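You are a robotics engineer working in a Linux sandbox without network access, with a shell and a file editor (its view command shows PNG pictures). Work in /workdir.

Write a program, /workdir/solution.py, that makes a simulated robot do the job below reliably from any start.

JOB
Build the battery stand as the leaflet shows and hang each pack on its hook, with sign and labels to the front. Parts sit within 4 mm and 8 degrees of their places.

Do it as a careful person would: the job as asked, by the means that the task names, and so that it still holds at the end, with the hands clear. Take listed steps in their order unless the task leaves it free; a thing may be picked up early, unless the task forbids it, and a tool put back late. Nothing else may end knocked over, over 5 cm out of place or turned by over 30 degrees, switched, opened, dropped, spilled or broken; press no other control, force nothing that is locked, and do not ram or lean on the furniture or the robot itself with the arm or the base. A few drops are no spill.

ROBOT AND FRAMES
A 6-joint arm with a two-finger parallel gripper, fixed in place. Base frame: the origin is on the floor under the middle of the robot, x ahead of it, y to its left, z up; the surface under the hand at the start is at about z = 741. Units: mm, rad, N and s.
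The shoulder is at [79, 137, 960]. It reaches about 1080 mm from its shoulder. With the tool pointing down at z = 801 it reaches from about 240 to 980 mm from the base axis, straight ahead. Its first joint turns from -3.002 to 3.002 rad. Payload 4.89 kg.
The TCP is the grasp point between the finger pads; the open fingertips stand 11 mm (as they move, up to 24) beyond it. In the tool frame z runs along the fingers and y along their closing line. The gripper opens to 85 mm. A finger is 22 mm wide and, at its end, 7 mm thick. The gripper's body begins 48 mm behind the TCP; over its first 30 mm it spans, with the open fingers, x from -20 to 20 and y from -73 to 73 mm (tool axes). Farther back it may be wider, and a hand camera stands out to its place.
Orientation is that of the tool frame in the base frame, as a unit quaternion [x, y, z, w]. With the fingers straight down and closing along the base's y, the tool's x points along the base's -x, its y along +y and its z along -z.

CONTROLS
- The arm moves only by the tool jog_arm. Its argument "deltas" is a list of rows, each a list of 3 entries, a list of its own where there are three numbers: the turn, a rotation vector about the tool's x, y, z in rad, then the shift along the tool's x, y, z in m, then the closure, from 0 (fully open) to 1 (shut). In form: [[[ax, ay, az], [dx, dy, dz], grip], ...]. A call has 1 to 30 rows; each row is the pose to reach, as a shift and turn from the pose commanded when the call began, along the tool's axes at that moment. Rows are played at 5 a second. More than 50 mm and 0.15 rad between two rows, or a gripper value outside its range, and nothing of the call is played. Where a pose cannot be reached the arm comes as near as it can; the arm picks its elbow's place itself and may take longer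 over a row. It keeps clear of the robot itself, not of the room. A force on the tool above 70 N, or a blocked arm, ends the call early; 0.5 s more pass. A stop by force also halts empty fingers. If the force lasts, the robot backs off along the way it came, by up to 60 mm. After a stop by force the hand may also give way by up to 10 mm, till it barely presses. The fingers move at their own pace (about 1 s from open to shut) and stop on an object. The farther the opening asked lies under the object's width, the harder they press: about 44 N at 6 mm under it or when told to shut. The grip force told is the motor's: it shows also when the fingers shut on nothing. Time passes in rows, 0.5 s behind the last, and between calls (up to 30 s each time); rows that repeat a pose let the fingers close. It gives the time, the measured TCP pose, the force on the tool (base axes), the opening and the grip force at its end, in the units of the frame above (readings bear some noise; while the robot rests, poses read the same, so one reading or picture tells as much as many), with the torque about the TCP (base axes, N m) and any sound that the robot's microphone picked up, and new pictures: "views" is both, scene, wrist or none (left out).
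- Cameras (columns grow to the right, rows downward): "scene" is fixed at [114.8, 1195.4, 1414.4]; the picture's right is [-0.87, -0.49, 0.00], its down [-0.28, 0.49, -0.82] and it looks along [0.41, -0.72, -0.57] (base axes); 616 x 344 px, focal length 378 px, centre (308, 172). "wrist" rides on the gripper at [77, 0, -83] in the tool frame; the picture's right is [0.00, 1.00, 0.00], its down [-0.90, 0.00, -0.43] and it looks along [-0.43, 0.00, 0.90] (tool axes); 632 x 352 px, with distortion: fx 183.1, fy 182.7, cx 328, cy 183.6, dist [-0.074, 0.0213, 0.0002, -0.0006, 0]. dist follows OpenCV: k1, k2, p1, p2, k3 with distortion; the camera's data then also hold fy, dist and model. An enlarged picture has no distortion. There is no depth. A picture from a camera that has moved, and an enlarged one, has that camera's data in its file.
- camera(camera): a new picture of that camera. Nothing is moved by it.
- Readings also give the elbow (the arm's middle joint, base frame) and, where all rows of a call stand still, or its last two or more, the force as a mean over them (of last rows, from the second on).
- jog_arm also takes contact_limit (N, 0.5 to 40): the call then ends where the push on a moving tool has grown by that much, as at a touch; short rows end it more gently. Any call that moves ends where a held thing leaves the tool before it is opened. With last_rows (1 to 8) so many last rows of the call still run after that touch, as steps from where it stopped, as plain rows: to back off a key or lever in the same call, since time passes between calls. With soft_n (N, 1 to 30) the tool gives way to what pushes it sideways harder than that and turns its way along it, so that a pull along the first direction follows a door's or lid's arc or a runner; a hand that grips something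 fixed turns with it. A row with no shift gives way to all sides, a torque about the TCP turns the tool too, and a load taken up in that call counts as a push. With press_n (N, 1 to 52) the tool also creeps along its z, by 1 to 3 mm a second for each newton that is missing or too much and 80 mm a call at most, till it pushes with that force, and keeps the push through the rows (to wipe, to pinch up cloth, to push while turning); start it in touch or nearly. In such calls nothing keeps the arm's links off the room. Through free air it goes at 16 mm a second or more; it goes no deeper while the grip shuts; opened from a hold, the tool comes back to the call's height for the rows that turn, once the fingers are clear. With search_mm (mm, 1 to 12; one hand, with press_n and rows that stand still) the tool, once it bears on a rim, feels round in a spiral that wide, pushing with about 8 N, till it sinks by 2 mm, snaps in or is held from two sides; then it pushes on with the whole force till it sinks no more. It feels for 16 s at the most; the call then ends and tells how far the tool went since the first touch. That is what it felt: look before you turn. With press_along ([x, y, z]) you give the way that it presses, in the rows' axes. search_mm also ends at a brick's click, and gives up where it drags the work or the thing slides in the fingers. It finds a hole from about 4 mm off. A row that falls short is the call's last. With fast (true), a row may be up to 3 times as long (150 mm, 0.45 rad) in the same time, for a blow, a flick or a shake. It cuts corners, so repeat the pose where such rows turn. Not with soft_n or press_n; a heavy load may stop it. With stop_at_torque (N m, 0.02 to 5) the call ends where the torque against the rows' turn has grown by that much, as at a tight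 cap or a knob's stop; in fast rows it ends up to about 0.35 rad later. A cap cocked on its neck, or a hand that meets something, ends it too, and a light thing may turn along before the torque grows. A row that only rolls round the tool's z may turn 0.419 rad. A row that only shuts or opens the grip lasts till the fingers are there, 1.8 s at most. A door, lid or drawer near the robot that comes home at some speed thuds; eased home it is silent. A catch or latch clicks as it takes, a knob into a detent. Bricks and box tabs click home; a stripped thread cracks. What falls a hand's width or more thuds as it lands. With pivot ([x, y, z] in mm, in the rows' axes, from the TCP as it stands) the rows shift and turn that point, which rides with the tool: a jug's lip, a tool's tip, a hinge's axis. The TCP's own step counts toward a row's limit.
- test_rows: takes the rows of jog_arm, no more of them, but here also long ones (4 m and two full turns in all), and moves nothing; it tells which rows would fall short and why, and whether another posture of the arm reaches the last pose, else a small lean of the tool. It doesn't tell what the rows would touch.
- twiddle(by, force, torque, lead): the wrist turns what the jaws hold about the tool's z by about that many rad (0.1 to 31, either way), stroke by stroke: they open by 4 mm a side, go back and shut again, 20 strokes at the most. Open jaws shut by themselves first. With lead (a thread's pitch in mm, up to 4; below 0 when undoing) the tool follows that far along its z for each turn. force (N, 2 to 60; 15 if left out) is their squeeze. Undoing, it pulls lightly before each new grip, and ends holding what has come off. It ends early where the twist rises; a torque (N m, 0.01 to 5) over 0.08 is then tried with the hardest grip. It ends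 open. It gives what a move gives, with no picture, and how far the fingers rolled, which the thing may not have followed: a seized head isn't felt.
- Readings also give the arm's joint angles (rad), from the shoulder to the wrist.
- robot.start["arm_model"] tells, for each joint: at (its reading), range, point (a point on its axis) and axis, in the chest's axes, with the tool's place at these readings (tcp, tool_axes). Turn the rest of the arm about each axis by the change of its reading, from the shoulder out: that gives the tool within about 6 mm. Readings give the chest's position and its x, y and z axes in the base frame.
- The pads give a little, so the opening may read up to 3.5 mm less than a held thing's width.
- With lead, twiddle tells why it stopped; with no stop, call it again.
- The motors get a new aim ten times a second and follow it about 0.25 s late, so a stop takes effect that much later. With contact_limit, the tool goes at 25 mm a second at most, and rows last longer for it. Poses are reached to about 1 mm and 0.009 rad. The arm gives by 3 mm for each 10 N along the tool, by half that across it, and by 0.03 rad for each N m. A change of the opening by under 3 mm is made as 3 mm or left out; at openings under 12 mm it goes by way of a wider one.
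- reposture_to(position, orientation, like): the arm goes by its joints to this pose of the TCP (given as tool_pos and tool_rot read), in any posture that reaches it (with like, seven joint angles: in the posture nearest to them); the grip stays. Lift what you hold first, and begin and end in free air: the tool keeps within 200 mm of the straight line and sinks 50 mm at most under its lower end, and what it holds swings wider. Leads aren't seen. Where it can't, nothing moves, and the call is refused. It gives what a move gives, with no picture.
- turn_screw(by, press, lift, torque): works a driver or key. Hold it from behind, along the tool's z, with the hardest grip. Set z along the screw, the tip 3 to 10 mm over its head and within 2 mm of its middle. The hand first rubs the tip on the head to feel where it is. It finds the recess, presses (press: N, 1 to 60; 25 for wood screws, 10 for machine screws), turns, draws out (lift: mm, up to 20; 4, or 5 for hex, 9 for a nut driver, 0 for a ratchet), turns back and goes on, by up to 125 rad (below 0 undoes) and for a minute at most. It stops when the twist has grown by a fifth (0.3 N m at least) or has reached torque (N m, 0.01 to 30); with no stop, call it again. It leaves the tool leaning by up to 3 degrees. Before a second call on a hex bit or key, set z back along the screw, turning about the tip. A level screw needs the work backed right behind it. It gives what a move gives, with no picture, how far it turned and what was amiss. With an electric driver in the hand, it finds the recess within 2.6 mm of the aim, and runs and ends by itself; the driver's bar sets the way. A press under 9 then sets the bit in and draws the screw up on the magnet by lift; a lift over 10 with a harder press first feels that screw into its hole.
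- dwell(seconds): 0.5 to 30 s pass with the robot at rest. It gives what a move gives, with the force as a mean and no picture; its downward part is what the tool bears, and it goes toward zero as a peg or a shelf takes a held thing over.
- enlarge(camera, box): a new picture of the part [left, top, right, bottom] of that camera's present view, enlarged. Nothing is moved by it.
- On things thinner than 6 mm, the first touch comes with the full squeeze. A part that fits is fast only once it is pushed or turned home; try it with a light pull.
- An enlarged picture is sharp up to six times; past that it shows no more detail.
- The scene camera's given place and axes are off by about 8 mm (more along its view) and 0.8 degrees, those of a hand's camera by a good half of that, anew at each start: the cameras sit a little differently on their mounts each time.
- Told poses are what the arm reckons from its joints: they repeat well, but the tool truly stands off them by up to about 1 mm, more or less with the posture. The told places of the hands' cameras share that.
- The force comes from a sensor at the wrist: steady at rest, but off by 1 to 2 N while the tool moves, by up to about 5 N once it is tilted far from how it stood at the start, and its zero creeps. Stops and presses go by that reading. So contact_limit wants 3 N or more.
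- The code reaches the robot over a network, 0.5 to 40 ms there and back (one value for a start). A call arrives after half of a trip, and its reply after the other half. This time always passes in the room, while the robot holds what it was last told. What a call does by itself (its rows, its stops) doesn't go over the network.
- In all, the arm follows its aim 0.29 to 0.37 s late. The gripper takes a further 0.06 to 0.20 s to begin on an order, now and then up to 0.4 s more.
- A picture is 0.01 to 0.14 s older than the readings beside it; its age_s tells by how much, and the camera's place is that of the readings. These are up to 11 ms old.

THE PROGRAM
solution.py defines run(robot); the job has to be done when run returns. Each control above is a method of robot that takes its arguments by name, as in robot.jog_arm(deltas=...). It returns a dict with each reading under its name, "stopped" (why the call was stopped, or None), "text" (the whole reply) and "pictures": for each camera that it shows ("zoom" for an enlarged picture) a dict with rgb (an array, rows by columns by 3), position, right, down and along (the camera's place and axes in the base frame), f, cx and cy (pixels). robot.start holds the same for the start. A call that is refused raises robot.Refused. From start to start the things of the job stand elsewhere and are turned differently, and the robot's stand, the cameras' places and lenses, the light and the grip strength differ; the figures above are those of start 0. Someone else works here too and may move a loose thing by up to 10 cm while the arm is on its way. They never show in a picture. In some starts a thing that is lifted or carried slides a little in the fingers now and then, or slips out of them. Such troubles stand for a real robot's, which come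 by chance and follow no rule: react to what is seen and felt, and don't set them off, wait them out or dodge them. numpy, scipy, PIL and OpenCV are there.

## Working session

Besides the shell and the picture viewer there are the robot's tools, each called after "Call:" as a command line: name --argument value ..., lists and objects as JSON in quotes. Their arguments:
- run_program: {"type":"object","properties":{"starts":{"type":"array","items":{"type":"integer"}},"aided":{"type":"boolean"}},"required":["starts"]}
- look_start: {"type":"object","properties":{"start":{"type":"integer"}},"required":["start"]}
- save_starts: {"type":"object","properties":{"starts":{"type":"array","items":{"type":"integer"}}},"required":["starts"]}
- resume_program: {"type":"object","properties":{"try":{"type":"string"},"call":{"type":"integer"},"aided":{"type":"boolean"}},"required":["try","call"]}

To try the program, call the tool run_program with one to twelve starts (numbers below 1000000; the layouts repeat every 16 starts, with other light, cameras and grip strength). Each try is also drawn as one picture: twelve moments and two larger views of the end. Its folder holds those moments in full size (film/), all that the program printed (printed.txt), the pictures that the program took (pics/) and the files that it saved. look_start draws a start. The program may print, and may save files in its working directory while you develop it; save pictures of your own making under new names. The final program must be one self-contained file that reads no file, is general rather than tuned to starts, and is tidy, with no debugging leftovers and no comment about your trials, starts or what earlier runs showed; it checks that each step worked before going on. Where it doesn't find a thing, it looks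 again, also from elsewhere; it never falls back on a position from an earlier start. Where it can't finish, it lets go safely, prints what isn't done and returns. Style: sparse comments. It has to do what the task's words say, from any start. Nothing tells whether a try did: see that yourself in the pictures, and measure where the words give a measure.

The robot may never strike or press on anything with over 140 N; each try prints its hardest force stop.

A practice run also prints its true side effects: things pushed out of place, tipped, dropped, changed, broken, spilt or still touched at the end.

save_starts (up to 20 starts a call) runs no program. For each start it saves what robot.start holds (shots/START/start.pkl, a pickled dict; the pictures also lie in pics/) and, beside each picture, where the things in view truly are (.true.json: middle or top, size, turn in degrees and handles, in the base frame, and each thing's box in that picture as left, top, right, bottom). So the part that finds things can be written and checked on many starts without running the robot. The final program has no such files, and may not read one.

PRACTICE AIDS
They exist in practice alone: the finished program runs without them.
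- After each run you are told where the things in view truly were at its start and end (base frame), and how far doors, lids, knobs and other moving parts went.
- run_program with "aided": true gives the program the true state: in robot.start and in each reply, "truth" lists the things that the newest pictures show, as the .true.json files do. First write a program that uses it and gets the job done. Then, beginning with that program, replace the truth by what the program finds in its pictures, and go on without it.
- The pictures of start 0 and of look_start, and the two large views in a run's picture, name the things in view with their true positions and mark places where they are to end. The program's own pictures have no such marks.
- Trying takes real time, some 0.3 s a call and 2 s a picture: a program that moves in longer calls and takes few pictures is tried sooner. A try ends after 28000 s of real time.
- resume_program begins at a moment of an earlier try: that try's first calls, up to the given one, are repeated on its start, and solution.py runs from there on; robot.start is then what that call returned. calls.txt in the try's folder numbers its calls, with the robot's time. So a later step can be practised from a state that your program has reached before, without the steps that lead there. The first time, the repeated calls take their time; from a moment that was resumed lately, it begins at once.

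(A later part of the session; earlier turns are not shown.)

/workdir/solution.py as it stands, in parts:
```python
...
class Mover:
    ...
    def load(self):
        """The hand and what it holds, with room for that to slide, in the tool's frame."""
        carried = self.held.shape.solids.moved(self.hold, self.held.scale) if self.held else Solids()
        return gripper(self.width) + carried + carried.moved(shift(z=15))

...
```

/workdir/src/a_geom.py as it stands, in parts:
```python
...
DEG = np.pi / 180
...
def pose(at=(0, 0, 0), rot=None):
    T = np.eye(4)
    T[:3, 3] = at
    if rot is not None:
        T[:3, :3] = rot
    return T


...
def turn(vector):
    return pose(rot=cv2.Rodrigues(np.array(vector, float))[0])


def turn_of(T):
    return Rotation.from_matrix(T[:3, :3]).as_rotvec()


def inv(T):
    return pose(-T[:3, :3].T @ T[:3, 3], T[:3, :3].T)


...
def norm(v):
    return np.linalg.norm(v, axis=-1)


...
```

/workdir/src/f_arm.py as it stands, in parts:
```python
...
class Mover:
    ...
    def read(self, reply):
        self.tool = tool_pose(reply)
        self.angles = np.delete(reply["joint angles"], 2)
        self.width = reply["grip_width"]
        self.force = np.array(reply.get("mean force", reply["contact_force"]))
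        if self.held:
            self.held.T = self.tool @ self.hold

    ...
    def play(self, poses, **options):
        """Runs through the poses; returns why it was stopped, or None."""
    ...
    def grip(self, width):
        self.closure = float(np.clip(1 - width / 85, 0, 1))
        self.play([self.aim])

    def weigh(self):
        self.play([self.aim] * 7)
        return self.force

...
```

View /workdir/tmp/b.png

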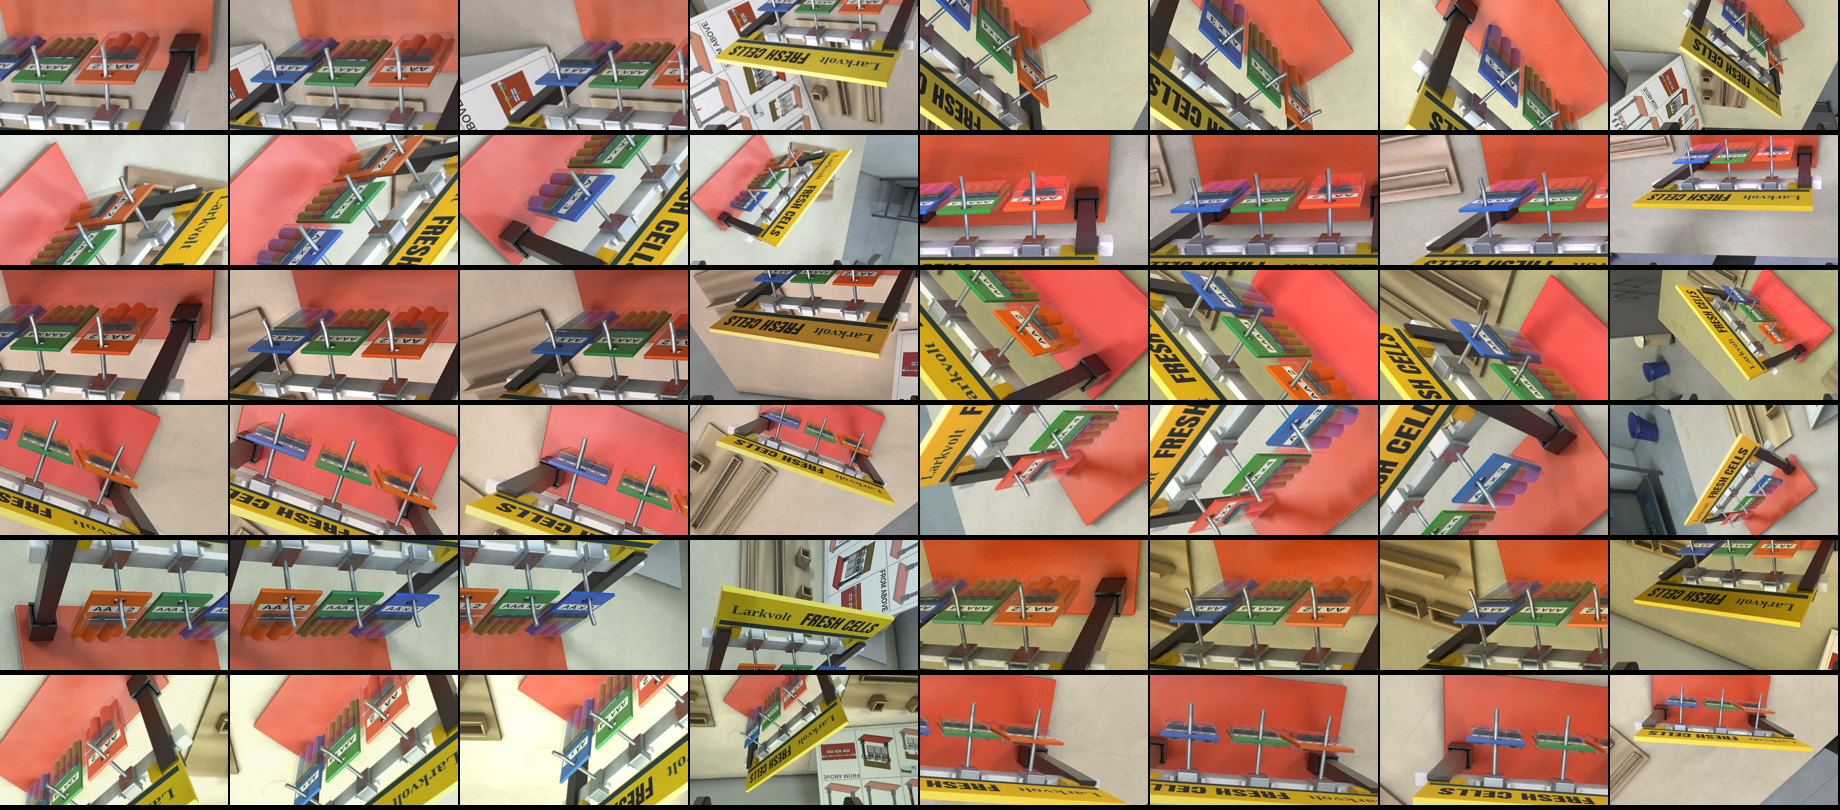

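```bash
cd /workdir && cat dev/mkresume.py; sed -n '1,30p;85,125p' dev/log.py | cut -c1-260; tail -52 runs/057_start4002/calls.txt | awk '{printf "%s %s %s; ",$1,$2,$4}'; grep -h "END header" runs/0[345]*/printed.txt | sort -u | sed 's/.*\]//' | awk '{print $1}' | sort -n | uniq -c | awk '{printf "%s:%s ",$2,$1}'
```

```text
# usage: mkresume.py RUN(with data.pkl) CALL START PART > solution.py
import sys,pickle,base64,glob,zlib,numpy as np
run,call,start,name=sys.argv[1],int(sys.argv[2]),sys.argv[3],sys.argv[4]
log,events=pickle.load(open(f'/workdir/runs/{run}/data.pkl','rb'))
e=[e for e in events if e['call']<=call][-1]; e0=[e for e in events if e['kind']=='measure'][0]
S=pickle.load(open(f'/workdir/shots/{start}/start.pkl','rb'))
for p in S['pictures'].values(): p['rgb']=0*p['rgb']
for f in sorted(glob.glob('/workdir/src/*.py'))+['/workdir/dev/log.py']: print(open(f).read())
print('import base64,zlib\nSTATE=pickle.loads(zlib.decompress(base64.b64decode(%r)))'%base64.b64encode(zlib.compress(pickle.dumps((S,e0,e,name)))))
print('''
Logged=Builder
SH={'table':TABLE,'pedestal':PEDESTAL,'foot':FOOT,'sign':SIGN,'cross bar':BAR,'post':POST,'hook':HOOK,'fb':FRAME_BOARD,'hb':HOOK_BOARD,'leaflet':LEAFLET,'wall':WALL,**{c+' pack':PACKS[c] for c in PACKS}}
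class Builder(Logged):
    TRIES=4
    def __init__(s,robot):
        class R:
            start=STATE[0]
            def __getattr__(_,k): return getattr(robot,k)
        super().__init__(R()); s.read(robot.dwell(seconds=.5)); s.aim=s.tool.copy(); s.closure=float(np.clip(1-s.width/85,0,1))
    def survey(s):
        _,e0,e,name=STATE
        s.parts=[Part(n,SH[n],T,sc) for n,T,sc,l in e0['parts']]; s.table,s.wall,s.pedestal=s.parts[:3]
        for k,T in e['mounts'].items(): s.mounts[k].T=T
        s.fresh=True
        return next(p for p in s.parts if p.name=='foot')
    def pending(s):
        if s.fresh:
            s.fresh=False; _,e0,e,name=STATE
            for p,(n,T,sc,l),b in zip(s.parts,e['parts'],e['bases']): p.T=T; p.base=None if b is None else s.parts[b]
            k=next(k for k,st in enumerate(s.steps) if st.part.name==name); s.steps=s.steps[:k+1]
            for st in s.steps[:k]: st.checked=True
            s.steps[k].part.lost=True
        return super().pending()
    def inspect(s): pass
''')


import pickle, time, traceback
np.set_printoptions(precision=1,suppress=True,linewidth=200)
NAMES={'post':'forked post','cross bar':'cross bar','sign':'header sign','hook':'display hook','foot':'stand foot',**{c+' pack':'battery pack' for c in PACKS}}
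def show(T): return f'{T[:3,3]}{turn_of(T)/DEG}'
def snap(p):
    n=p.name if p.name!='board' else ('fb' if p.shape.size[0]>260 else 'hb')
    return (n,p.T.copy(),p.scale,p.lost)
Plain=Builder
class Builder(Plain):
    def __init__(s,robot):
        super().__init__(robot); s.log=[]; s.events=[]; s.truth=robot.start.get('truth',[]); s.calls=0; s.last={}
        global ME; ME=s
        class Proxy:
            def __getattr__(_,k): return getattr(robot,k)
            def test_rows(_,**k):
                r=robot.test_rows(**k); s.calls+=1
                s.verdict=r['text']
                if 'body' in r['text']: s.say('BARRED',r['text'][-150:])
                elif 'short' in r['text'] and 'joint 6' not in r['text']: s.say('VERDICT',r['text'][:400])
                return r
        s.robot=Proxy()
    def say(s,*a): print(f'[{s.calls}]',*a)
    def read(s,reply):
        super().read(reply); s.calls=getattr(s,'calls',0)+1; s.last=reply
        if reply['stopped'] and 'as much as was asked' not in reply['stopped']: s.say('STOPPED',reply['stopped'],s.force)
        for k in reply:
            if 'sound' in k or 'heard' in k: s.say('SOUND',k,reply[k])
    def play(s,poses,**k):
    def lower(s,*h):
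        r=super().lower(*h); s.say('  lower left %.1f'%r,s.force,s.last['moment'],'JAM' if r>3 else ''); return r
    def weigh(s):
        r=super().weigh(); s.weighs.append(r); return r
    weighs=[]
    def hang(s,step,x,z):
        s.weighs=[]; r=super().hang(step,x,z); s.say('  hang',x,z,r or 'MISSED',*[(w-s.weighs[0])@step.place()[:3,:3] for w in s.weighs[1:]]); return r
    def restage(s,st): p=st.part; s.event('restage',index=s.parts.index(p)); s.say('RESTAGE',p.name,p.T[2,:3],apply(inv(s.wall.T),p.centre)); super().restage(st); s.say('  LEFT',p.T[2,:3],apply(inv(s.wall.T),p.centre))
    def shove(s,p): s.say('SHOVE',p.name); super().shove(p)
    def seat(s,p): s.say('  closed',s.width); return super().seat(p)
    def straighten(s,posts):
        R=s.foot.T[:3,:3]; t=s.tool.copy()
        s.say('STRAIGHTEN',[(p.world((0,0,170))-p.world((0,0,19)))@R for p in posts],'sign',(s.held.centre-s.foot.world((0,30,205)))@R); super().straighten(posts); s.say('STRAIGHTENED',(s.tool-t)[:3,3]@R,s.force@R)
    def put_aside(s): s.say('ASIDE'); super().put_aside()
    def check(s,step):
        super().check(step); s.say('check',step.part.name,step.checked or 'OFF',(step.part.centre-step.part.placed(step.place()).centre)@s.foot.T[:3,:3])
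    def perform(s,step):
        s.say('=====',step.part.name,step.tries,'t',s.last['clock']); super().perform(step)
    def inspect(s):
        s.say('===== inspect'); super().inspect()
plain_run=run
def run(robot):
    try: plain_run(robot)
    except Exception: print('CRASH',traceback.format_exc())
    try:
        tr=robot.enlarge(camera='scene',box=[0,0,616,344]).get('truth',[]); f=[t for t in tr if t['name']=='stand foot'][0]; k=f['size'][0]/244
        G={'forked post':[(x,30,74.5) for x in (-100,100)],'cross bar':[(0,30,137.5)],'header sign':[(0,30,180)],'display hook':[(x,3.5,138) for x in (-58,0,58)],'battery pack':[(x,-2,93) for x in (-58,0,58)]}
        for t in tr:
            if t['name'] in G:
                e=min(((np.array(t['centre'])-f['centre'])@ME.foot.T[:3,:3]-k*np.array(g) for g in G[t['name']]),key=norm); print('END',t['name'],e,'%.1f'%norm(e),t['tilt'])
    except Exception: pass
    pickle.dump((ME.log,ME.events),open('data.pkl','wb'))
    print('\n'*3000)
547 884.7 jog_arm; 548 885.8 jog_arm; 549 885.8 enlarge; 550 885.9 enlarge; 551 885.9 enlarge; 552 888.4 jog_arm; 553 890.0 jog_arm; 554 893.4 jog_arm; 555 895.0 jog_arm; 556 896.5 jog_arm; 557 897.8 jog_arm; 558 899.8 jog_arm; 559 901.7 jog_arm; 560 901.9 test_rows; 561 905.4 jog_arm; 562 905.4 enlarge; 563 905.4 enlarge; 564 905.5 enlarge; 565 906.3 test_rows; 566 910.3 jog_arm; 567 910.3 enlarge; 568 910.4 enlarge; 569 910.4 enlarge; 570 911.0 test_rows; 571 912.9 jog_arm; 572 912.9 enlarge; 573 912.9 enlarge; 574 912.9 enlarge; 575 912.9 enlarge; 576 913.0 enlarge; 577 913.0 enlarge; 578 913.0 enlarge; 579 913.0 enlarge; 580 913.0 enlarge; 581 913.0 enlarge; 582 913.1 enlarge; 583 916.7 test_rows; 584 923.3 jog_arm; 585 929.6 jog_arm; 586 929.6 enlarge; 587 929.6 enlarge; 588 929.6 enlarge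; 589 929.6 enlarge; 590 929.7 enlarge; 591 929.7 enlarge; 592 929.7 enlarge; 593 929.7 enlarge; 594 929.8 enlarge; 595 929.8 enlarge; 596 929.8 enlarge; 597 930.5 test_rows; 598 936.5 jog_arm; 0.5:1 0.9:1 1.1:1 1.2:2 1.3:3 1.5:2 1.6:1 1.9:2 2.0:4 2.1:2 2.2:1 2.3:2 2.5:1 2.8:1 3.0:1 3.1:1 3.3:1 3.5:1 3.7:2 3.9:1 4.1:1 298.3:1 304.7:1 307.8:1 316.3:1 323.2:2 325.3:1 326.4:1 328.4:1 332.1:1 343.9:1 345.0:1 353.9:1 362.6:1 365.5:2 
```

```bash
cd /workdir && cat > dev/exp_sign.py <<'E'

np.set_printoptions(precision=2,suppress=True,linewidth=220)
G={'forked post':[(x,30,74.5) for x in (-100,100)],'cross bar':[(0,30,137.5)],'header sign':[(0,30,180)],'display hook':[(x,3.5,138) for x in (-58,0,58)],'battery pack':[(x,-2,93) for x in (-58,0,58)]}
class M(Mover):
    def __init__(s,robot):
        s.robot=robot; s.held=None; s.closure=1.0; s.read(robot.dwell(seconds=.5)); s.aim=s.tool.copy(); s.t0=s.tool.copy()
    def mv(s,T,step=1.5,**k):
        n=int(np.ceil(max(norm((T-s.aim)[:3,3])/step,norm(turn_of(inv(s.aim)@T))/.02,1))); D=inv(s.aim)@T
        return s.play([s.aim@pose(D[:3,3]*j/n)@turn(turn_of(D)*j/n) for j in range(1,n+1)]+[T],**k)
    def tell(s,tag):
        tr=s.robot.enlarge(camera='scene',box=[0,0,616,344]).get('truth',[])+s.robot.camera(camera='wrist').get('truth',[])
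        fs=[t for t in tr if t['name']=='stand foot']
        if fs: s.f=fs[0]
        f=s.f; k=f['size'][0]/244; s.R=R=turn(Z*f['yaw']*DEG)[:3,:3]; out={}
        for t in tr:
            if t['name'] in G:
                es=[(np.array(t['centre'])-f['centre'])@R-k*np.array(g) for g in G[t['name']]]; i=int(np.argmin(norm(np.array(es))))
                out[t['name'].split()[-1]+str(i)]=(es[i],t['tilt'])
        print('%-12s'%tag,'tool',(s.tool-s.t0)[:3,3]@R,'F',s.force@R,'|',' '.join('%s %.1f/%s'%(n,e[1],t) for n,(e,t) in sorted(out.items()) if 'hook' not in n or n=='hook1'),'| sign',out['sign0'][0])
        return tr
def run(robot):
    m=M(robot); tr=m.tell('lowered'); print([t for t in tr if t['name'] in('header sign','battery pack')][:2]); A=m.aim.copy(); y=m.R[:,1]
    def at(d,z=0): return pose(d*y+z*Z)@A
    for d in (2.5,4.5,6.5,4.5,2.5):
        m.mv(at(d),contact_limit=6); m.weigh(); m.tell('y%.1f'%d)
    m.grip(18); m.tell('open'); robot.dwell(seconds=3); m.tell('3s'); robot.dwell(seconds=20); m.tell('20s')
    for d in (7,9,11,13,11,9,7,5,2.5):
        m.mv(at(d),.5,contact_limit=6); m.weigh(); m.tell('push%.1f'%d)
    robot.dwell(seconds=20); m.tell('20s')
E
cat src/a_geom.py src/b_parts.py src/c_kit.py src/f_arm.py dev/exp_sign.py > solution.py; tail -50 runs/057_start4009/calls.txt | head -16 | awk '{printf "%s %s %s; ",$1,$2,$4}'
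```

```text
675 1047.7 enlarge; 676 1047.8 enlarge; 677 1047.8 enlarge; 678 1050.3 jog_arm; 679 1052.0 jog_arm; 680 1053.0 jog_arm; 681 1056.9 jog_arm; 682 1058.8 jog_arm; 683 1060.3 jog_arm; 684 1061.4 jog_arm; 685 1063.5 jog_arm; 686 1065.3 jog_arm; 687 1065.6 test_rows; 688 1068.7 jog_arm; 689 1068.7 enlarge; 690 1068.7 enlarge; 
```

Call:
resume_program --try "057_start4002" --call 554 --aided true

```text
start 4002: the program ran to its end; ended at 993 s after 71 calls; force stops 0; side effects: none; picture: runs/058_start4002/film.png
truly, at the start (base frame, mm): stand foot middle [546.0, 248.0, 756.0], turned 132.0 degrees; forked post middle [690.0, 582.0, 826.0], turned -98.0 degrees; forked post middle [677.0, 484.0, 826.0], turned -98.0 degrees; cross bar middle [588.0, 397.0, 745.0], turned 175.0 degrees; header sign middle [625.0, 541.0, 773.0], turned -98.0 degrees; display hook middle [534.0, 35.0, 767.0], turned -88.0 degrees; battery pack middle [630.0, -39.0, 785.0], turned -88.0 degrees; display hook middle [536.0, -42.0, 767.0], turned -88.0 degrees; battery pack middle [632.0, -116.0, 785.0], turned -88.0 degrees; display hook middle [538.0, -118.0, 767.0], turned -88.0 degrees; battery pack middle [628.0, 38.0, 785.0], turned -88.0 degrees; hook and battery board middle [576.0, -41.0, 752.0], turned -88.0 degrees
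truly, at the end (base frame, mm): stand foot middle [546.0, 248.0, 756.0], turned 132.0 degrees; forked post middle [591.0, 156.0, 830.0], turned 132.0 degrees; forked post middle [459.0, 302.0, 830.0], turned -48.0 degrees; cross bar middle [526.0, 230.0, 892.0], turned 132.0 degrees; header sign middle [527.0, 231.0, 934.0], turned 132.0 degrees; display hook middle [584.0, 205.0, 892.0], turned 132.0 degrees; battery pack middle [588.0, 209.0, 848.0], turned 132.0 degrees; display hook middle [545.0, 248.0, 892.0], turned 132.0 degrees; battery pack middle [548.0, 251.0, 848.0], turned 132.0 degrees; display hook middle [507.0, 290.0, 892.0], turned 132.0 degrees; battery pack middle [511.0, 293.0, 848.0], turned 132.0 degrees; hook and battery board middle [576.0, -41.0, 752.0], turned -88.0 degrees; frame parts board middle [625.0, 541.0, 749.0], turned -98.0 degrees; stand leaflet middle [846.0, 492.0, 864.0], turned -96.0 degrees
 sign [ 0.6  -0.45  0.95]
open         tool [ 0.22  2.63 -0.1 ] F [ 0.58 -0.39 -0.91] | bar0 -2.6/3 hook1 -2.7/5 pack0 -2.5/2 pack1 -1.5/2 pack2 -2.1/2 post0 -1.4/1 post1 -1.0/1 sign0 -4.0/3 | sign [ 0.08 -4.01 -0.05]
3s           tool [ 0.22  2.63 -0.1 ] F [ 0.58 -0.39 -0.91] | bar0 -2.6/3 hook1 -2.7/5 pack0 -1.7/2 pack1 -1.5/2 pack2 -2.1/2 post0 -1.4/1 post1 -1.0/1 sign0 -4.0/3 | sign [ 0.08 -4.01 -0.05]
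20s          tool [ 0.22  2.63 -0.1 ] F [ 0.58 -0.39 -0.91] | bar0 -2.6/3 hook1 -2.7/5 pack0 -1.7/2 pack1 -1.5/2 pack2 -2.1/2 post0 -1.4/1 post1 -1.0/1 sign0 -4.0/3 | sign [ 0.08 -4.01 -0.05]
push7.0      tool [ 0.38  7.6  -0.2 ] F [ 0.71 -0.64 -0.46] | bar0 -2.6/3 hook1 -2.7/5 pack0 -3.1/2 pack1 -1.5/2 pack2 -2.1/2 post0 -1.4/1 post1 -1.0/1 sign0 -2.6/2 | sign [ 0.01 -2.6   0.95]
push9.0      tool [ 0.37  9.22 -0.3 ] F [ 0.6  -1.29 -0.24] | bar0 -1.9/2 hook1 -1.3/5 pack0 -1.7/2 pack1 -1.5/2 pack2 -1.4/2 post0 -1.4/1 post1 -1.0/1 sign0 -1.2/2 | sign [-0.07 -1.19  0.95]
push11.0     tool [ 0.42 10.93 -0.2 ] F [ 0.71 -1.39 -0.17] | bar0 -0.4/2 hook1 -0.5/4 pack0 -0.3/2 pack1 -0.1/2 pack2 0.0/2 post0 0.0/0 post1 -0.2/0 sign0 1.0/3 | sign [0.53 0.97 0.95]
push13.0     tool [ 0.6  12.78 -0.2 ] F [ 0.15 -1.24 -0.5 ] | bar0 1.0/1 hook1 0.9/4 pack0 1.1/2 pack1 1.3/2 pack2 1.4/2 post0 0.0/1 post1 0.4/1 sign0 2.4/3 | sign [0.45 2.38 0.95]
push11.0     tool [ 0.45 11.71 -0.2 ] F [ 0.21 -1.24 -0.73] | bar0 -0.4/2 hook1 0.1/4 pack0 -0.3/2 pack1 1.3/2 pack2 0.0/2 post0 0.0/0 post1 -0.2/0 sign0 1.6/3 | sign [-0.22  1.64  0.95]
push9.0      tool [ 0.63  9.52 -0.2 ] F [ 0.37 -0.39 -0.73] | bar0 -1.9/2 hook1 -1.3/5 pack0 -1.7/2 pack1 -0.9/2 pack2 -1.4/2 post0 -1.4/0 post1 -1.0/0 sign0 -0.4/2 | sign [ 0.6  -0.45  0.95]
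push7.0      tool [ 0.6   7.54 -0.3 ] F [ 0.62 -0.26 -0.76] | bar0 -2.6/3 hook1 -2.7/5 pack0 -3.1/2 pack1 -1.5/2 pack2 -2.1/2 post0 -1.4/1 post1 -1.0/1 sign0 -2.6/1 | sign [ 0.01 -2.6   0.95]
push5.0      tool [ 0.48  5.62 -0.3 ] F [ 0.53 -0.62 -0.75] | bar0 -2.6/3 hook1 -2.7/5 pack0 -3.1/2 pack1 -1.5/2 pack2 -2.1/2 post0 -1.4/1 post1 -1.0/1 sign0 -2.6/0 | sign [ 0.01 -2.6   0.95]
push2.5      tool [ 0.5   2.65 -0.3 ] F [ 0.6  -0.12 -0.24] | bar0 -2.6/3 hook1 -2.7/5 pack0 -3.1/2 pack1 -1.5/2 pack2 -2.1/2 post0 -1.4/1 post1 -1.0/1 sign0 -4.0/1 | sign [ 0.08 -4.01  0.95]
20s          tool [ 0.5   2.65 -0.3 ] F [ 0.6  -0.12 -0.24] | bar0 -2.6/3 hook1 -2.7/5 pack0 -3.1/2 pack1 -1.5/2 pack2 -2.1/2 post0 -1.4/1 post1 -1.0/1 sign0 -4.0/1 | sign [ 0.08 -4.01  0.95]
```

```bash
cd /workdir && cp keep/solution_final057.py solution.py; head -9 runs/058_start4002/printed.txt | cut -c1-900; python - <<'E'
import json
J=json.load(open('/workdir/shots/2/pics/000_scene.true.json')); J=J if isinstance(J,list) else next(v for v in J.values() if isinstance(v,list))
for t in J[:6]: print(t)
E
```

```text
lowered      tool [0. 0. 0.] F [ 0.87 -0.1  -0.04] | bar0 -2.6/3 hook1 -2.7/5 pack0 -2.5/2 pack1 -1.5/2 pack2 -2.1/2 post0 -1.4/1 post1 -1.0/1 sign0 -2.6/0 | sign [ 0.01 -2.6   0.95]
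[{'name': 'header sign', 'centre': [526.0, 230.0, 934.0], 'size': [213.0, 10.0, 67.0], 'yaw': 132.0, 'tilt': 0, 'foot_top_z': [900.0, 967.0]}, {'name': 'battery pack', 'centre': [588.0, 208.0, 848.0], 'size': [47.0, 16.0, 91.0], 'yaw': 132.0, 'tilt': 2, 'foot_top_z': [802.0, 893.0]}]
y2.5         tool [ 0.3   2.42 -0.1 ] F [ 0.84 -1.21  0.04] | bar0 -1.2/2 hook1 -1.3/4 pack0 -0.3/2 pack1 -0.1/2 pack2 -0.7/2 post0 0.0/0 post1 -1.0/0 sign0 -1.2/0 | sign [-0.07 -1.19  0.95]
y4.5         tool [ 0.05  4.53 -0.2 ] F [ 0.56 -2.1  -0.09] | bar0 1.0/1 hook1 0.9/4 pack0 1.1/2 pack1 1.3/2 pack2 1.4/2 post0 0.0/0 post1 0.4/0 sign0 1.6/0 | sign [-0.22  1.64  0.95]
y6.5         tool [0.25 6.1  0.  ] F [ 0.79 -2.99 -0.18] | bar0 1.0/1 hook1 1.5/3 pack0 1.1/2 pack1 2.7/2 pack2 2.1/2 post0 0.8/1 post1 0.4/1 sign0 2.4/1 | sign [0.45 2.38 0.95]
y4.5         tool [ 0.09  5.03 -0.2 ] F [ 0.39 -1.69 -0.61] | bar0 1.0/1 hook1 0.9/4 pack0 1.1/2 pack1 1.3/2 pack2 1.4/2 post0 0.0/1 post1 0.4/0 sign0 1.6/1 | sign [-0.22  1.64  0.95]
y2.5         tool [ 0.21  2.77 -0.2 ] F [ 0.58 -0.7  -0.94] | bar0 -1.2/2 hook1 -1.3/4 pack0 -0.3/2 pack1 -0.1/2 pack2 -0.7/2 post0 -0.6/0 post1 -1.0/0 sign0 -0.4/1 | sign [ 0.6  -0.45  0.95]
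open         tool [ 0.22  2.63 -0.1 ] F [ 0.58 -0.39 -0.91] | bar0 -2.6/3 hook1 -2.7/5 pack0 -2.5/2 pack1 -1.5/2 pack2 -2.1/2 post0 -1.4/1 post1 -1.0/1 sign0 -4.0/3 | sign [ 0.08 -4.01 -0.05]
3s           tool [ 0.22  2.63 -0.1 ] F [ 0.58 -0.39 -0.91] | bar0 -2.6/3 hook1 -2.7/5 pack0 -1.7/2 pack1 -1.5/2 pack2 -2.1/2 post0 -1.4/1 post1 -1.0/1 sign0 -4.0/3 | sign [ 0.08 -4.01 -0.05]
{'name': 'stand foot', 'centre': [546.0, 248.0, 756.0], 'size': [240.0, 114.0, 49.0], 'yaw': 132.0, 'tilt': 0, 'foot_top_z': [732.0, 781.0], 'box': [303, 165, 370, 247]}
{'name': 'forked post', 'centre': [690.0, 582.0, 826.0], 'size': [16.0, 16.0, 172.0], 'yaw': -98.0, 'tilt': 0, 'foot_top_z': [739.0, 912.0], 'box': [204, 239, 225, 283]}
{'name': 'forked post', 'centre': [677.0, 484.0, 826.0], 'size': [16.0, 16.0, 172.0], 'yaw': -98.0, 'tilt': 0, 'foot_top_z': [739.0, 912.0], 'box': [237, 207, 253, 252]}
{'name': 'cross bar', 'centre': [588.0, 397.0, 745.0], 'size': [238.0, 11.0, 27.0], 'yaw': 175.0, 'tilt': 0, 'foot_top_z': [732.0, 758.0], 'box': [257, 217, 339, 265]}
{'name': 'header sign', 'centre': [625.0, 541.0, 773.0], 'size': [213.0, 10.0, 67.0], 'yaw': -98.0, 'tilt': 0, 'foot_top_z': [739.0, 806.0], 'box': [220, 233, 283, 317]}
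{'name': 'display hook', 'centre': [534.0, 35.0, 767.0], 'size': [16.0, 65.0, 28.0], 'yaw': -88.0, 'tilt': 1, 'foot_top_z': [752.0, 781.0], 'box': [355, 144, 376, 157]}
```

```bash
cd /workdir && python - <<'E'
s=open('dev/exp_sign.py').read()
s=s[:s.index('def run(robot)')]+'''def run(robot):
    m=M(robot); tr=m.tell('lowered'); A=m.aim.copy(); x,y=m.R[:,0],m.R[:,1]
    c=np.array([t for t in tr if t['name']=='header sign'][0]['centre'])-26*Z
    def at(d,a=0): return pose(d*y+c)@turn(-x*a*DEG)@pose(-c)@A
    for a in (3,0,4,2):
        m.mv(at(6.5),contact_limit=6); m.mv(at(2.5,a),contact_limit=6); m.tell('tilt%d'%a)
        m.grip(18); robot.dwell(seconds=5); m.tell(' open')
        if a==0:
            for d in (7,9):
                m.mv(at(d),1.5,contact_limit=6); m.tell(' push%d'%d); m.mv(at(2.5),1.5,contact_limit=6); robot.dwell(seconds=5); m.tell(' back')
        m.mv(at(0)); m.grip(0); m.play([m.aim]*2)
    m.grip(18); m.mv(at(15),contact_limit=4); m.tell('extreme'); m.mv(at(0)); m.tell('end')
'''
s=s.replace("if 'hook' not in n or n=='hook1'","if n in ('bar0','sign0')")
open('dev/exp_sign.py','w').write(s)
E
cat src/a_geom.py src/b_parts.py src/c_kit.py src/f_arm.py dev/exp_sign.py > solution.py
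```

```text
(no output)
```

Call:
resume_program --try "057_start4002" --call 554 --aided true

```text
start 4002: the program ran to its end; ended at 976 s after 68 calls; force stops 0; side effects: none; picture: runs/059_start4002/film.png
truly, at the start (base frame, mm): stand foot middle [546.0, 248.0, 756.0], turned 132.0 degrees; forked post middle [690.0, 582.0, 826.0], turned -98.0 degrees; forked post middle [677.0, 484.0, 826.0], turned -98.0 degrees; cross bar middle [588.0, 397.0, 745.0], turned 175.0 degrees; header sign middle [625.0, 541.0, 773.0], turned -98.0 degrees; display hook middle [534.0, 35.0, 767.0], turned -88.0 degrees; battery pack middle [630.0, -39.0, 785.0], turned -88.0 degrees; display hook middle [536.0, -42.0, 767.0], turned -88.0 degrees; battery pack middle [632.0, -116.0, 785.0], turned -88.0 degrees; display hook middle [538.0, -118.0, 767.0], turned -88.0 degrees; battery pack middle [628.0, 38.0, 785.0], turned -88.0 degrees; hook and battery board middle [576.0, -41.0, 752.0], turned -88.0 degrees
truly, at the end (base frame, mm): stand foot middle [546.0, 248.0, 756.0], turned 132.0 degrees; forked post middle [591.0, 156.0, 830.0], turned 132.0 degrees; forked post middle [459.0, 303.0, 830.0], turned -48.0 degrees; cross bar middle [526.0, 230.0, 892.0], turned 132.0 degrees; header sign middle [527.0, 231.0, 934.0], turned 132.0 degrees; display hook middle [584.0, 205.0, 892.0], turned 132.0 degrees; battery pack middle [588.0, 209.0, 848.0], turned 132.0 degrees; display hook middle [545.0, 248.0, 892.0], turned 132.0 degrees; battery pack middle [548.0, 251.0, 848.0], turned 132.0 degrees; display hook middle [507.0, 290.0, 892.0], turned 132.0 degrees; battery pack middle [511.0, 293.0, 848.0], turned 132.0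 degrees; hook and battery board middle [576.0, -41.0, 752.0], turned -88.0 degrees; frame parts board middle [625.0, 541.0, 749.0], turned -98.0 degrees; stand leaflet middle [846.0, 492.0, 864.0], turned -96.0 degrees
lowered      tool [0. 0. 0.] F [ 0.87 -0.1  -0.04] | bar0 -2.6/3 sign0 -2.6/0 | sign [ 0.01 -2.6   0.95]
tilt3        tool [ 0.38  6.25 -0.1 ] F [ 0.22 -1.4  -0.7 ] | bar0 -0.4/2 sign0 1.0/3 | sign [0.53 0.97 0.95]
 open        tool [ 0.38  6.25 -0.1 ] F [ 0.37 -1.06 -0.61] | bar0 -2.6/3 sign0 -2.6/0 | sign [ 0.01 -2.6   0.95]
tilt0        tool [ 0.56  2.86 -0.3 ] F [-0.03 -0.78 -0.6 ] | bar0 -1.2/2 sign0 -0.4/1 | sign [ 0.6  -0.45  0.95]
 open        tool [ 0.56  2.86 -0.3 ] F [ 0.19 -0.27 -0.49] | bar0 -2.6/3 sign0 -4.0/3 | sign [ 0.08 -4.01 -0.05]
 push7       tool [ 0.69  7.05 -0.3 ] F [ 0.6  -0.68 -0.9 ] | bar0 -2.6/3 sign0 -2.6/1 | sign [ 0.01 -2.6   0.95]
 back        tool [ 0.49  2.79 -0.4 ] F [ 0.57 -0.11 -0.7 ] | bar0 -2.6/3 sign0 -4.0/2 | sign [ 0.08 -4.01 -0.05]
 push9       tool [ 0.93  9.25 -0.1 ] F [ 0.47 -0.83 -0.4 ] | bar0 -1.9/2 sign0 -0.4/2 | sign [ 0.6  -0.45  0.95]
 back        tool [ 0.76  3.08 -0.4 ] F [ 0.63  0.1  -0.4 ] | bar0 -2.6/3 sign0 -4.0/1 | sign [ 0.08 -4.01  0.95]
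tilt4        tool [ 0.21  8.15 -0.3 ] F [ 0.35 -1.26 -0.5 ] | bar0 1.0/1 sign0 3.0/3 | sign [-0.29  3.05  0.95]
 open        tool [ 0.28  8.23 -0.3 ] F [-0.   -0.52 -0.29] | bar0 -2.6/3 sign0 -2.6/1 | sign [ 0.01 -2.6   0.95]
tilt2        tool [ 0.58  5.13 -0.3 ] F [ 0.42 -1.32 -0.6 ] | bar0 -0.4/2 sign0 0.2/3 | sign [-0.14  0.22  0.95]
 open        tool [ 0.58  5.13 -0.2 ] F [ 0.35 -0.82 -0.61] | bar0 -2.6/3 sign0 -4.0/1 | sign [ 0.08 -4.01  0.95]
extreme      tool [ 0.71 14.84  0.  ] F [ 0.87 -3.07  0.1 ] | bar0 2.4/1 sign0 3.8/4 | sign [0.38 3.79 0.95]
end          tool [ 0.55  0.31 -0.2 ] F [-0.24  0.48 -0.7 ] | bar0 -2.6/3 sign0 -4.0/1 | sign [ 0.08 -4.01  0.95]
```

Call:
resume_program --try "057_start4009" --call 681 --aided true

```text
start 4009: the program ran to its end; ended at 1139 s after 68 calls; force stops 0; side effects: none; picture: runs/060_start4009/film.png
truly, at the start (base frame, mm): stand foot middle [470.0, -357.0, 770.0], turned -122.0 degrees; forked post middle [788.0, -197.0, 836.0], turned -134.0 degrees; forked post middle [723.0, -264.0, 836.0], turned -134.0 degrees; cross bar middle [673.0, -152.0, 767.0], turned -134.0 degrees; header sign middle [715.0, -192.0, 786.0], turned -134.0 degrees; display hook middle [341.0, -505.0, 780.0], turned -136.0 degrees; battery pack middle [351.0, -620.0, 797.0], turned -136.0 degrees; display hook middle [288.0, -556.0, 780.0], turned -136.0 degrees; battery pack middle [299.0, -671.0, 797.0], turned -136.0 degrees; display hook middle [236.0, -607.0, 780.0], turned -136.0 degrees; battery pack middle [403.0, -569.0, 797.0], turned -136.0 degrees; frame parts board middle [715.0, -192.0, 763.0], turned -134.0 degrees; stand leaflet middle [917.0, -307.0, 879.0], turned -135.0 degrees
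truly, at the end (base frame, mm): stand foot middle [470.0, -357.0, 770.0], turned -122.0 degrees; forked post middle [444.0, -451.0, 840.0], turned -122.0 degrees; forked post middle [543.0, -292.0, 840.0], turned -122.0 degrees; cross bar middle [493.0, -372.0, 898.0], turned -122.0 degrees; header sign middle [493.0, -371.0, 938.0], turned -122.0 degrees; display hook middle [500.0, -313.0, 899.0], turned -122.0 degrees; battery pack middle [497.0, -311.0, 858.0], turned -122.0 degrees; display hook middle [472.0, -359.0, 899.0], turned -122.0 degrees; battery pack middle [468.0, -357.0, 858.0], turned -122.0 degrees; display hook middle [443.0, -405.0, 899.0], turned -122.0 degrees; battery pack middle [440.0, -403.0, 857.0], turned -122.0 degrees; hook and battery board middle [315.0, -584.0, 766.0], turned -136.0 degrees; frame parts board middle [715.0, -192.0, 763.0], turned -134.0 degrees; stand leaflet middle [917.0, -307.0, 879.0], turned -135.0 degrees
lowered      tool [0. 0. 0.] F [-0.88  0.62  0.17] | bar0 -1.4/2 sign0 -1.1/0 | sign [-0.32 -1.11 -0.2 ]
tilt3        tool [-0.25  6.44  0.2 ] F [-0.67 -1.01  0.9 ] | bar0 2.2/1 sign0 3.3/3 | sign [-0.74  3.34  0.8 ]
 open        tool [-0.25  6.44  0.2 ] F [-0.94 -0.12  0.28] | bar0 -2.0/3 sign0 -1.6/1 | sign [-1.16 -1.64 -0.2 ]
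tilt0        tool [0.11 2.66 0.  ] F [-0.83  0.19  0.6 ] | bar0 0.8/1 sign0 1.1/1 | sign [-0.53  1.12 -0.2 ]
 open        tool [0.02 2.61 0.  ] F [-1.    0.59  0.52] | bar0 -2.0/3 sign0 -3.3/3 | sign [-0.1  -3.33 -0.2 ]
 push7       tool [-0.04  7.05  0.1 ] F [-2.05  0.25  0.2 ] | bar0 -1.4/2 sign0 -1.1/2 | sign [-0.32 -1.11 -0.2 ]
 back        tool [0.03 2.02 0.1 ] F [-1.93  0.45  0.5 ] | bar0 -1.4/3 sign0 -3.3/3 | sign [-0.1  -3.33 -0.2 ]
 push9       tool [0.03 8.63 0.3 ] F [-1.44  0.04  0.2 ] | bar0 -0.6/2 sign0 1.1/2 | sign [-0.53  1.12 -0.2 ]
 back        tool [0.1 2.3 0.4] F [-1.41  1.12  0.3 ] | bar0 -1.4/3 sign0 -3.3/3 | sign [-0.1  -3.33 -0.2 ]
tilt4        tool [0.31 7.62 0.2 ] F [-1.4  -1.35  2.1 ] | bar0 2.2/1 sign0 3.9/4 | sign [ 0.11  3.87 -0.2 ]
 open        tool [ 0.22  7.57 -1.  ] F [-1.4  -0.1   0.36] | bar0 -1.4/2 sign0 -1.1/2 | sign [-0.32 -1.11 -0.2 ]
tilt2        tool [ 0.39  5.79 -0.3 ] F [-1.32  0.23  0.7 ] | bar0 2.2/1 sign0 3.9/3 | sign [ 0.11  3.87 -0.2 ]
 open        tool [ 0.39  5.79 -0.3 ] F [-1.06  1.01  0.34] | bar0 -1.4/3 sign0 -2.0/1 | sign [ 0.21 -1.96 -0.2 ]
extreme      tool [ 0.27 13.73 -0.5 ] F [-1.83 -2.91  0.6 ] | bar0 3.0/0 sign0 4.7/4 | sign [-0.42  4.72 -0.2 ]
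end          tool [0.08 1.   0.  ] F [-1.37  1.62  0.7 ] | bar0 -0.6/2 sign0 -1.1/2 | sign [-0.32 -1.11 -0.2 ]
```

```bash
cd /workdir && cp keep/solution_final057.py solution.py; cat runs/059_start4002/printed.txt runs/060_start4009/printed.txt | cut -c1-200; for s in 4005 4007; do tail -50 runs/057_start$s/calls.txt | head -14 | awk '{printf "%s %s %s; ",$1,$2,$4}'; echo; done
```

```text
lowered      tool [0. 0. 0.] F [ 0.87 -0.1  -0.04] | bar0 -2.6/3 sign0 -2.6/0 | sign [ 0.01 -2.6   0.95]
tilt3        tool [ 0.38  6.25 -0.1 ] F [ 0.22 -1.4  -0.7 ] | bar0 -0.4/2 sign0 1.0/3 | sign [0.53 0.97 0.95]
 open        tool [ 0.38  6.25 -0.1 ] F [ 0.37 -1.06 -0.61] | bar0 -2.6/3 sign0 -2.6/0 | sign [ 0.01 -2.6   0.95]
tilt0        tool [ 0.56  2.86 -0.3 ] F [-0.03 -0.78 -0.6 ] | bar0 -1.2/2 sign0 -0.4/1 | sign [ 0.6  -0.45  0.95]
 open        tool [ 0.56  2.86 -0.3 ] F [ 0.19 -0.27 -0.49] | bar0 -2.6/3 sign0 -4.0/3 | sign [ 0.08 -4.01 -0.05]
 push7       tool [ 0.69  7.05 -0.3 ] F [ 0.6  -0.68 -0.9 ] | bar0 -2.6/3 sign0 -2.6/1 | sign [ 0.01 -2.6   0.95]
 back        tool [ 0.49  2.79 -0.4 ] F [ 0.57 -0.11 -0.7 ] | bar0 -2.6/3 sign0 -4.0/2 | sign [ 0.08 -4.01 -0.05]
 push9       tool [ 0.93  9.25 -0.1 ] F [ 0.47 -0.83 -0.4 ] | bar0 -1.9/2 sign0 -0.4/2 | sign [ 0.6  -0.45  0.95]
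 back        tool [ 0.76  3.08 -0.4 ] F [ 0.63  0.1  -0.4 ] | bar0 -2.6/3 sign0 -4.0/1 | sign [ 0.08 -4.01  0.95]
tilt4        tool [ 0.21  8.15 -0.3 ] F [ 0.35 -1.26 -0.5 ] | bar0 1.0/1 sign0 3.0/3 | sign [-0.29  3.05  0.95]
 open        tool [ 0.28  8.23 -0.3 ] F [-0.   -0.52 -0.29] | bar0 -2.6/3 sign0 -2.6/1 | sign [ 0.01 -2.6   0.95]
tilt2        tool [ 0.58  5.13 -0.3 ] F [ 0.42 -1.32 -0.6 ] | bar0 -0.4/2 sign0 0.2/3 | sign [-0.14  0.22  0.95]
 open        tool [ 0.58  5.13 -0.2 ] F [ 0.35 -0.82 -0.61] | bar0 -2.6/3 sign0 -4.0/1 | sign [ 0.08 -4.01  0.95]
extreme      tool [ 0.71 14.84  0.  ] F [ 0.87 -3.07  0.1 ] | bar0 2.4/1 sign0 3.8/4 | sign [0.38 3.79 0.95]
end          tool [ 0.55  0.31 -0.2 ] F [-0.24  0.48 -0.7 ] | bar0 -2.6/3 sign0 -4.0/1 | sign [ 0.08 -4.01  0.95]
lowered      tool [0. 0. 0.] F [-0.88  0.62  0.17] | bar0 -1.4/2 sign0 -1.1/0 | sign [-0.32 -1.11 -0.2 ]
tilt3        tool [-0.25  6.44  0.2 ] F [-0.67 -1.01  0.9 ] | bar0 2.2/1 sign0 3.3/3 | sign [-0.74  3.34  0.8 ]
 open        tool [-0.25  6.44  0.2 ] F [-0.94 -0.12  0.28] | bar0 -2.0/3 sign0 -1.6/1 | sign [-1.16 -1.64 -0.2 ]
tilt0        tool [0.11 2.66 0.  ] F [-0.83  0.19  0.6 ] | bar0 0.8/1 sign0 1.1/1 | sign [-0.53  1.12 -0.2 ]
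 open        tool [0.02 2.61 0.  ] F [-1.    0.59  0.52] | bar0 -2.0/3 sign0 -3.3/3 | sign [-0.1  -3.33 -0.2 ]
 push7       tool [-0.04  7.05  0.1 ] F [-2.05  0.25  0.2 ] | bar0 -1.4/2 sign0 -1.1/2 | sign [-0.32 -1.11 -0.2 ]
 back        tool [0.03 2.02 0.1 ] F [-1.93  0.45  0.5 ] | bar0 -1.4/3 sign0 -3.3/3 | sign [-0.1  -3.33 -0.2 ]
 push9       tool [0.03 8.63 0.3 ] F [-1.44  0.04  0.2 ] | bar0 -0.6/2 sign0 1.1/2 | sign [-0.53  1.12 -0.2 ]
 back        tool [0.1 2.3 0.4] F [-1.41  1.12  0.3 ] | bar0 -1.4/3 sign0 -3.3/3 | sign [-0.1  -3.33 -0.2 ]
tilt4        tool [0.31 7.62 0.2 ] F [-1.4  -1.35  2.1 ] | bar0 2.2/1 sign0 3.9/4 | sign [ 0.11  3.87 -0.2 ]
 open        tool [ 0.22  7.57 -1.  ] F [-1.4  -0.1   0.36] | bar0 -1.4/2 sign0 -1.1/2 | sign [-0.32 -1.11 -0.2 ]
tilt2        tool [ 0.39  5.79 -0.3 ] F [-1.32  0.23  0.7 ] | bar0 2.2/1 sign0 3.9/3 | sign [ 0.11  3.87 -0.2 ]
 open        tool [ 0.39  5.79 -0.3 ] F [-1.06  1.01  0.34] | bar0 -1.4/3 sign0 -2.0/1 | sign [ 0.21 -1.96 -0.2 ]
extreme      tool [ 0.27 13.73 -0.5 ] F [-1.83 -2.91  0.6 ] | bar0 3.0/0 sign0 4.7/4 | sign [-0.42  4.72 -0.2 ]
end          tool [0.08 1.   0.  ] F [-1.37  1.62  0.7 ] | bar0 -0.6/2 sign0 -1.1/2 | sign [-0.32 -1.11 -0.2 ]
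526 806.7 enlarge; 527 809.5 jog_arm; 528 811.2 jog_arm; 529 814.3 jog_arm; 530 816.2 jog_arm; 531 817.7 jog_arm; 532 819.0 jog_arm; 533 821.1 jog_arm; 534 823.0 jog_arm; 535 823.3 test_rows; 536 830.0 jog_arm; 537 833.7 jog_arm; 538 833.7 enlarge; 539 833.7 enlarge; 
503 775.2 jog_arm; 504 776.9 jog_arm; 505 778.0 jog_arm; 506 781.3 jog_arm; 507 783.2 jog_arm; 508 784.7 jog_arm; 509 786.0 jog_arm; 510 788.1 jog_arm; 511 790.0 jog_arm; 512 790.3 test_rows; 513 796.4 jog_arm; 514 796.4 enlarge; 515 796.4 enlarge; 516 796.5 enlarge; 
```

```bash
cd /workdir && python - <<'E'
s=open('dev/exp_sign.py').read()
s=s[:s.index('def run(robot)')]+'''def run(robot):
    m=M(robot); tr=m.tell('lowered'); A=m.aim.copy(); x,y=m.R[:,0],m.R[:,1]
    def at(d): return pose(d*y)@A
    for far,step in ((14,.7),(14,.35),(13,1.5),(15.5,.7),(14,.7)):
        m.mv(at(2.5),contact_limit=6); m.grip(18); m.tell('open')
        m.mv(at(far),contact_limit=4); m.tell(' push%.1f'%far); m.mv(at(0.5),step); robot.dwell(seconds=30); m.tell(' ease%.2f'%step)
        m.mv(at(-1)); m.grip(0); m.play([m.aim]*2)
'''
open('dev/exp_sign.py','w').write(s)
E
cat src/a_geom.py src/b_parts.py src/c_kit.py src/f_arm.py dev/exp_sign.py > solution.py
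```

```text
(no output)
```

Call:
resume_program --try "057_start4009" --call 681 --aided true

```text
start 4009: the program ran to its end; ended at 1281 s after 74 calls; force stops 0; side effects: hook sign is still touched; picture: runs/061_start4009/film.png
truly, at the start (base frame, mm): stand foot middle [470.0, -357.0, 770.0], turned -122.0 degrees; forked post middle [788.0, -197.0, 836.0], turned -134.0 degrees; forked post middle [723.0, -264.0, 836.0], turned -134.0 degrees; cross bar middle [673.0, -152.0, 767.0], turned -134.0 degrees; header sign middle [715.0, -192.0, 786.0], turned -134.0 degrees; display hook middle [341.0, -505.0, 780.0], turned -136.0 degrees; battery pack middle [351.0, -620.0, 797.0], turned -136.0 degrees; display hook middle [288.0, -556.0, 780.0], turned -136.0 degrees; battery pack middle [299.0, -671.0, 797.0], turned -136.0 degrees; display hook middle [236.0, -607.0, 780.0], turned -136.0 degrees; battery pack middle [403.0, -569.0, 797.0], turned -136.0 degrees; frame parts board middle [715.0, -192.0, 763.0], turned -134.0 degrees; stand leaflet middle [917.0, -307.0, 879.0], turned -135.0 degrees
truly, at the end (base frame, mm): stand foot middle [470.0, -357.0, 770.0], turned -122.0 degrees; forked post middle [444.0, -451.0, 840.0], turned -122.0 degrees; forked post middle [542.0, -292.0, 840.0], turned -122.0 degrees; cross bar middle [492.0, -372.0, 898.0], turned -122.0 degrees; header sign middle [492.0, -372.0, 938.0], turned -122.0 degrees; display hook middle [499.0, -313.0, 899.0], turned -122.0 degrees; battery pack middle [496.0, -311.0, 857.0], turned -122.0 degrees; display hook middle [471.0, -358.0, 899.0], turned -122.0 degrees; battery pack middle [468.0, -356.0, 857.0], turned -122.0 degrees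; display hook middle [442.0, -404.0, 899.0], turned -122.0 degrees; battery pack middle [439.0, -402.0, 857.0], turned -122.0 degrees; hook and battery board middle [315.0, -584.0, 766.0], turned -136.0 degrees; frame parts board middle [715.0, -192.0, 763.0], turned -134.0 degrees; stand leaflet middle [917.0, -307.0, 879.0], turned -135.0 degrees
lowered      tool [0. 0. 0.] F [-0.88  0.62  0.17] | bar0 -1.4/2 sign0 -1.1/0 | sign [-0.32 -1.11 -0.2 ]
open         tool [ 0.25  2.05 -0.2 ] F [-1.06  0.81 -0.23] | bar0 -1.4/3 sign0 -3.3/3 | sign [-0.1  -3.33 -0.2 ]
 push14.0    tool [-0.07 12.57 -0.1 ] F [-1.89 -2.83  0.1 ] | bar0 2.2/0 sign0 4.7/4 | sign [-0.42  4.72 -0.2 ]
 ease0.70    tool [ 0.02  1.66 -0.1 ] F [-0.9  0.5 -0.5] | bar0 -0.6/2 sign0 -1.1/2 | sign [-0.32 -1.11 -0.2 ]
open         tool [-0.01  3.41  0.2 ] F [-1.82 -0.3   0.45] | bar0 -2.0/3 sign0 -3.3/2 | sign [-0.1  -3.33 -0.2 ]
 push14.0    tool [ 0.36 14.14  0.4 ] F [-1.94 -2.75  0.1 ] | bar0 3.0/0 sign0 5.3/4 | sign [ 0.43  5.25 -0.2 ]
 ease0.35    tool [-0.01  1.53 -0.4 ] F [-1.45  1.57  0.  ] | bar0 -0.6/2 sign0 -2.0/2 | sign [ 0.21 -1.96 -0.2 ]
open         tool [-0.12  2.64  0.6 ] F [-1.68  0.67  0.37] | bar0 -2.0/3 sign0 -3.3/2 | sign [-0.1  -3.33 -0.2 ]
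 push13.0    tool [ 0.05 12.18 -0.3 ] F [-0.96 -0.72  0.1 ] | bar0 1.6/1 sign0 3.9/4 | sign [ 0.11  3.87 -0.2 ]
 ease1.50    tool [0.31 0.07 0.1 ] F [-2.    0.75 -0.4 ] | bar0 -0.6/2 sign0 -2.0/2 | sign [ 0.21 -1.96 -0.2 ]
open         tool [0.31 1.96 0.  ] F [-1.76  1.21 -0.03] | bar0 -2.0/3 sign0 -3.3/3 | sign [-0.1  -3.33 -0.2 ]
 push15.5    tool [ 0.46 14.55  0.2 ] F [-1.64 -2.09  0.2 ] | bar0 3.6/0 sign0 6.1/4 | sign [-0.1  6.1  0.8]
 ease0.70    tool [-0.01  0.58  0.2 ] F [-1.01  1.61  0.  ] | bar0 -0.6/2 sign0 -2.0/2 | sign [ 0.21 -1.96 -0.2 ]
open         tool [0.24 1.69 0.  ] F [-1.82  0.72  0.02] | bar0 -2.0/3 sign0 -3.7/3 | sign [ 1.27 -3.65 -0.2 ]
 push14.0    tool [ 0.28 13.14  0.2 ] F [-1.65 -2.45  0.  ] | bar0 2.2/0 sign0 4.4/4 | sign [ 0.96  4.4  -0.2 ]
 ease0.70    tool [0.18 0.47 0.5 ] F [-1.99  1.11  0.  ] | bar0 -0.6/2 sign0 -1.4/2 | sign [ 1.06 -1.43 -0.2 ]
```

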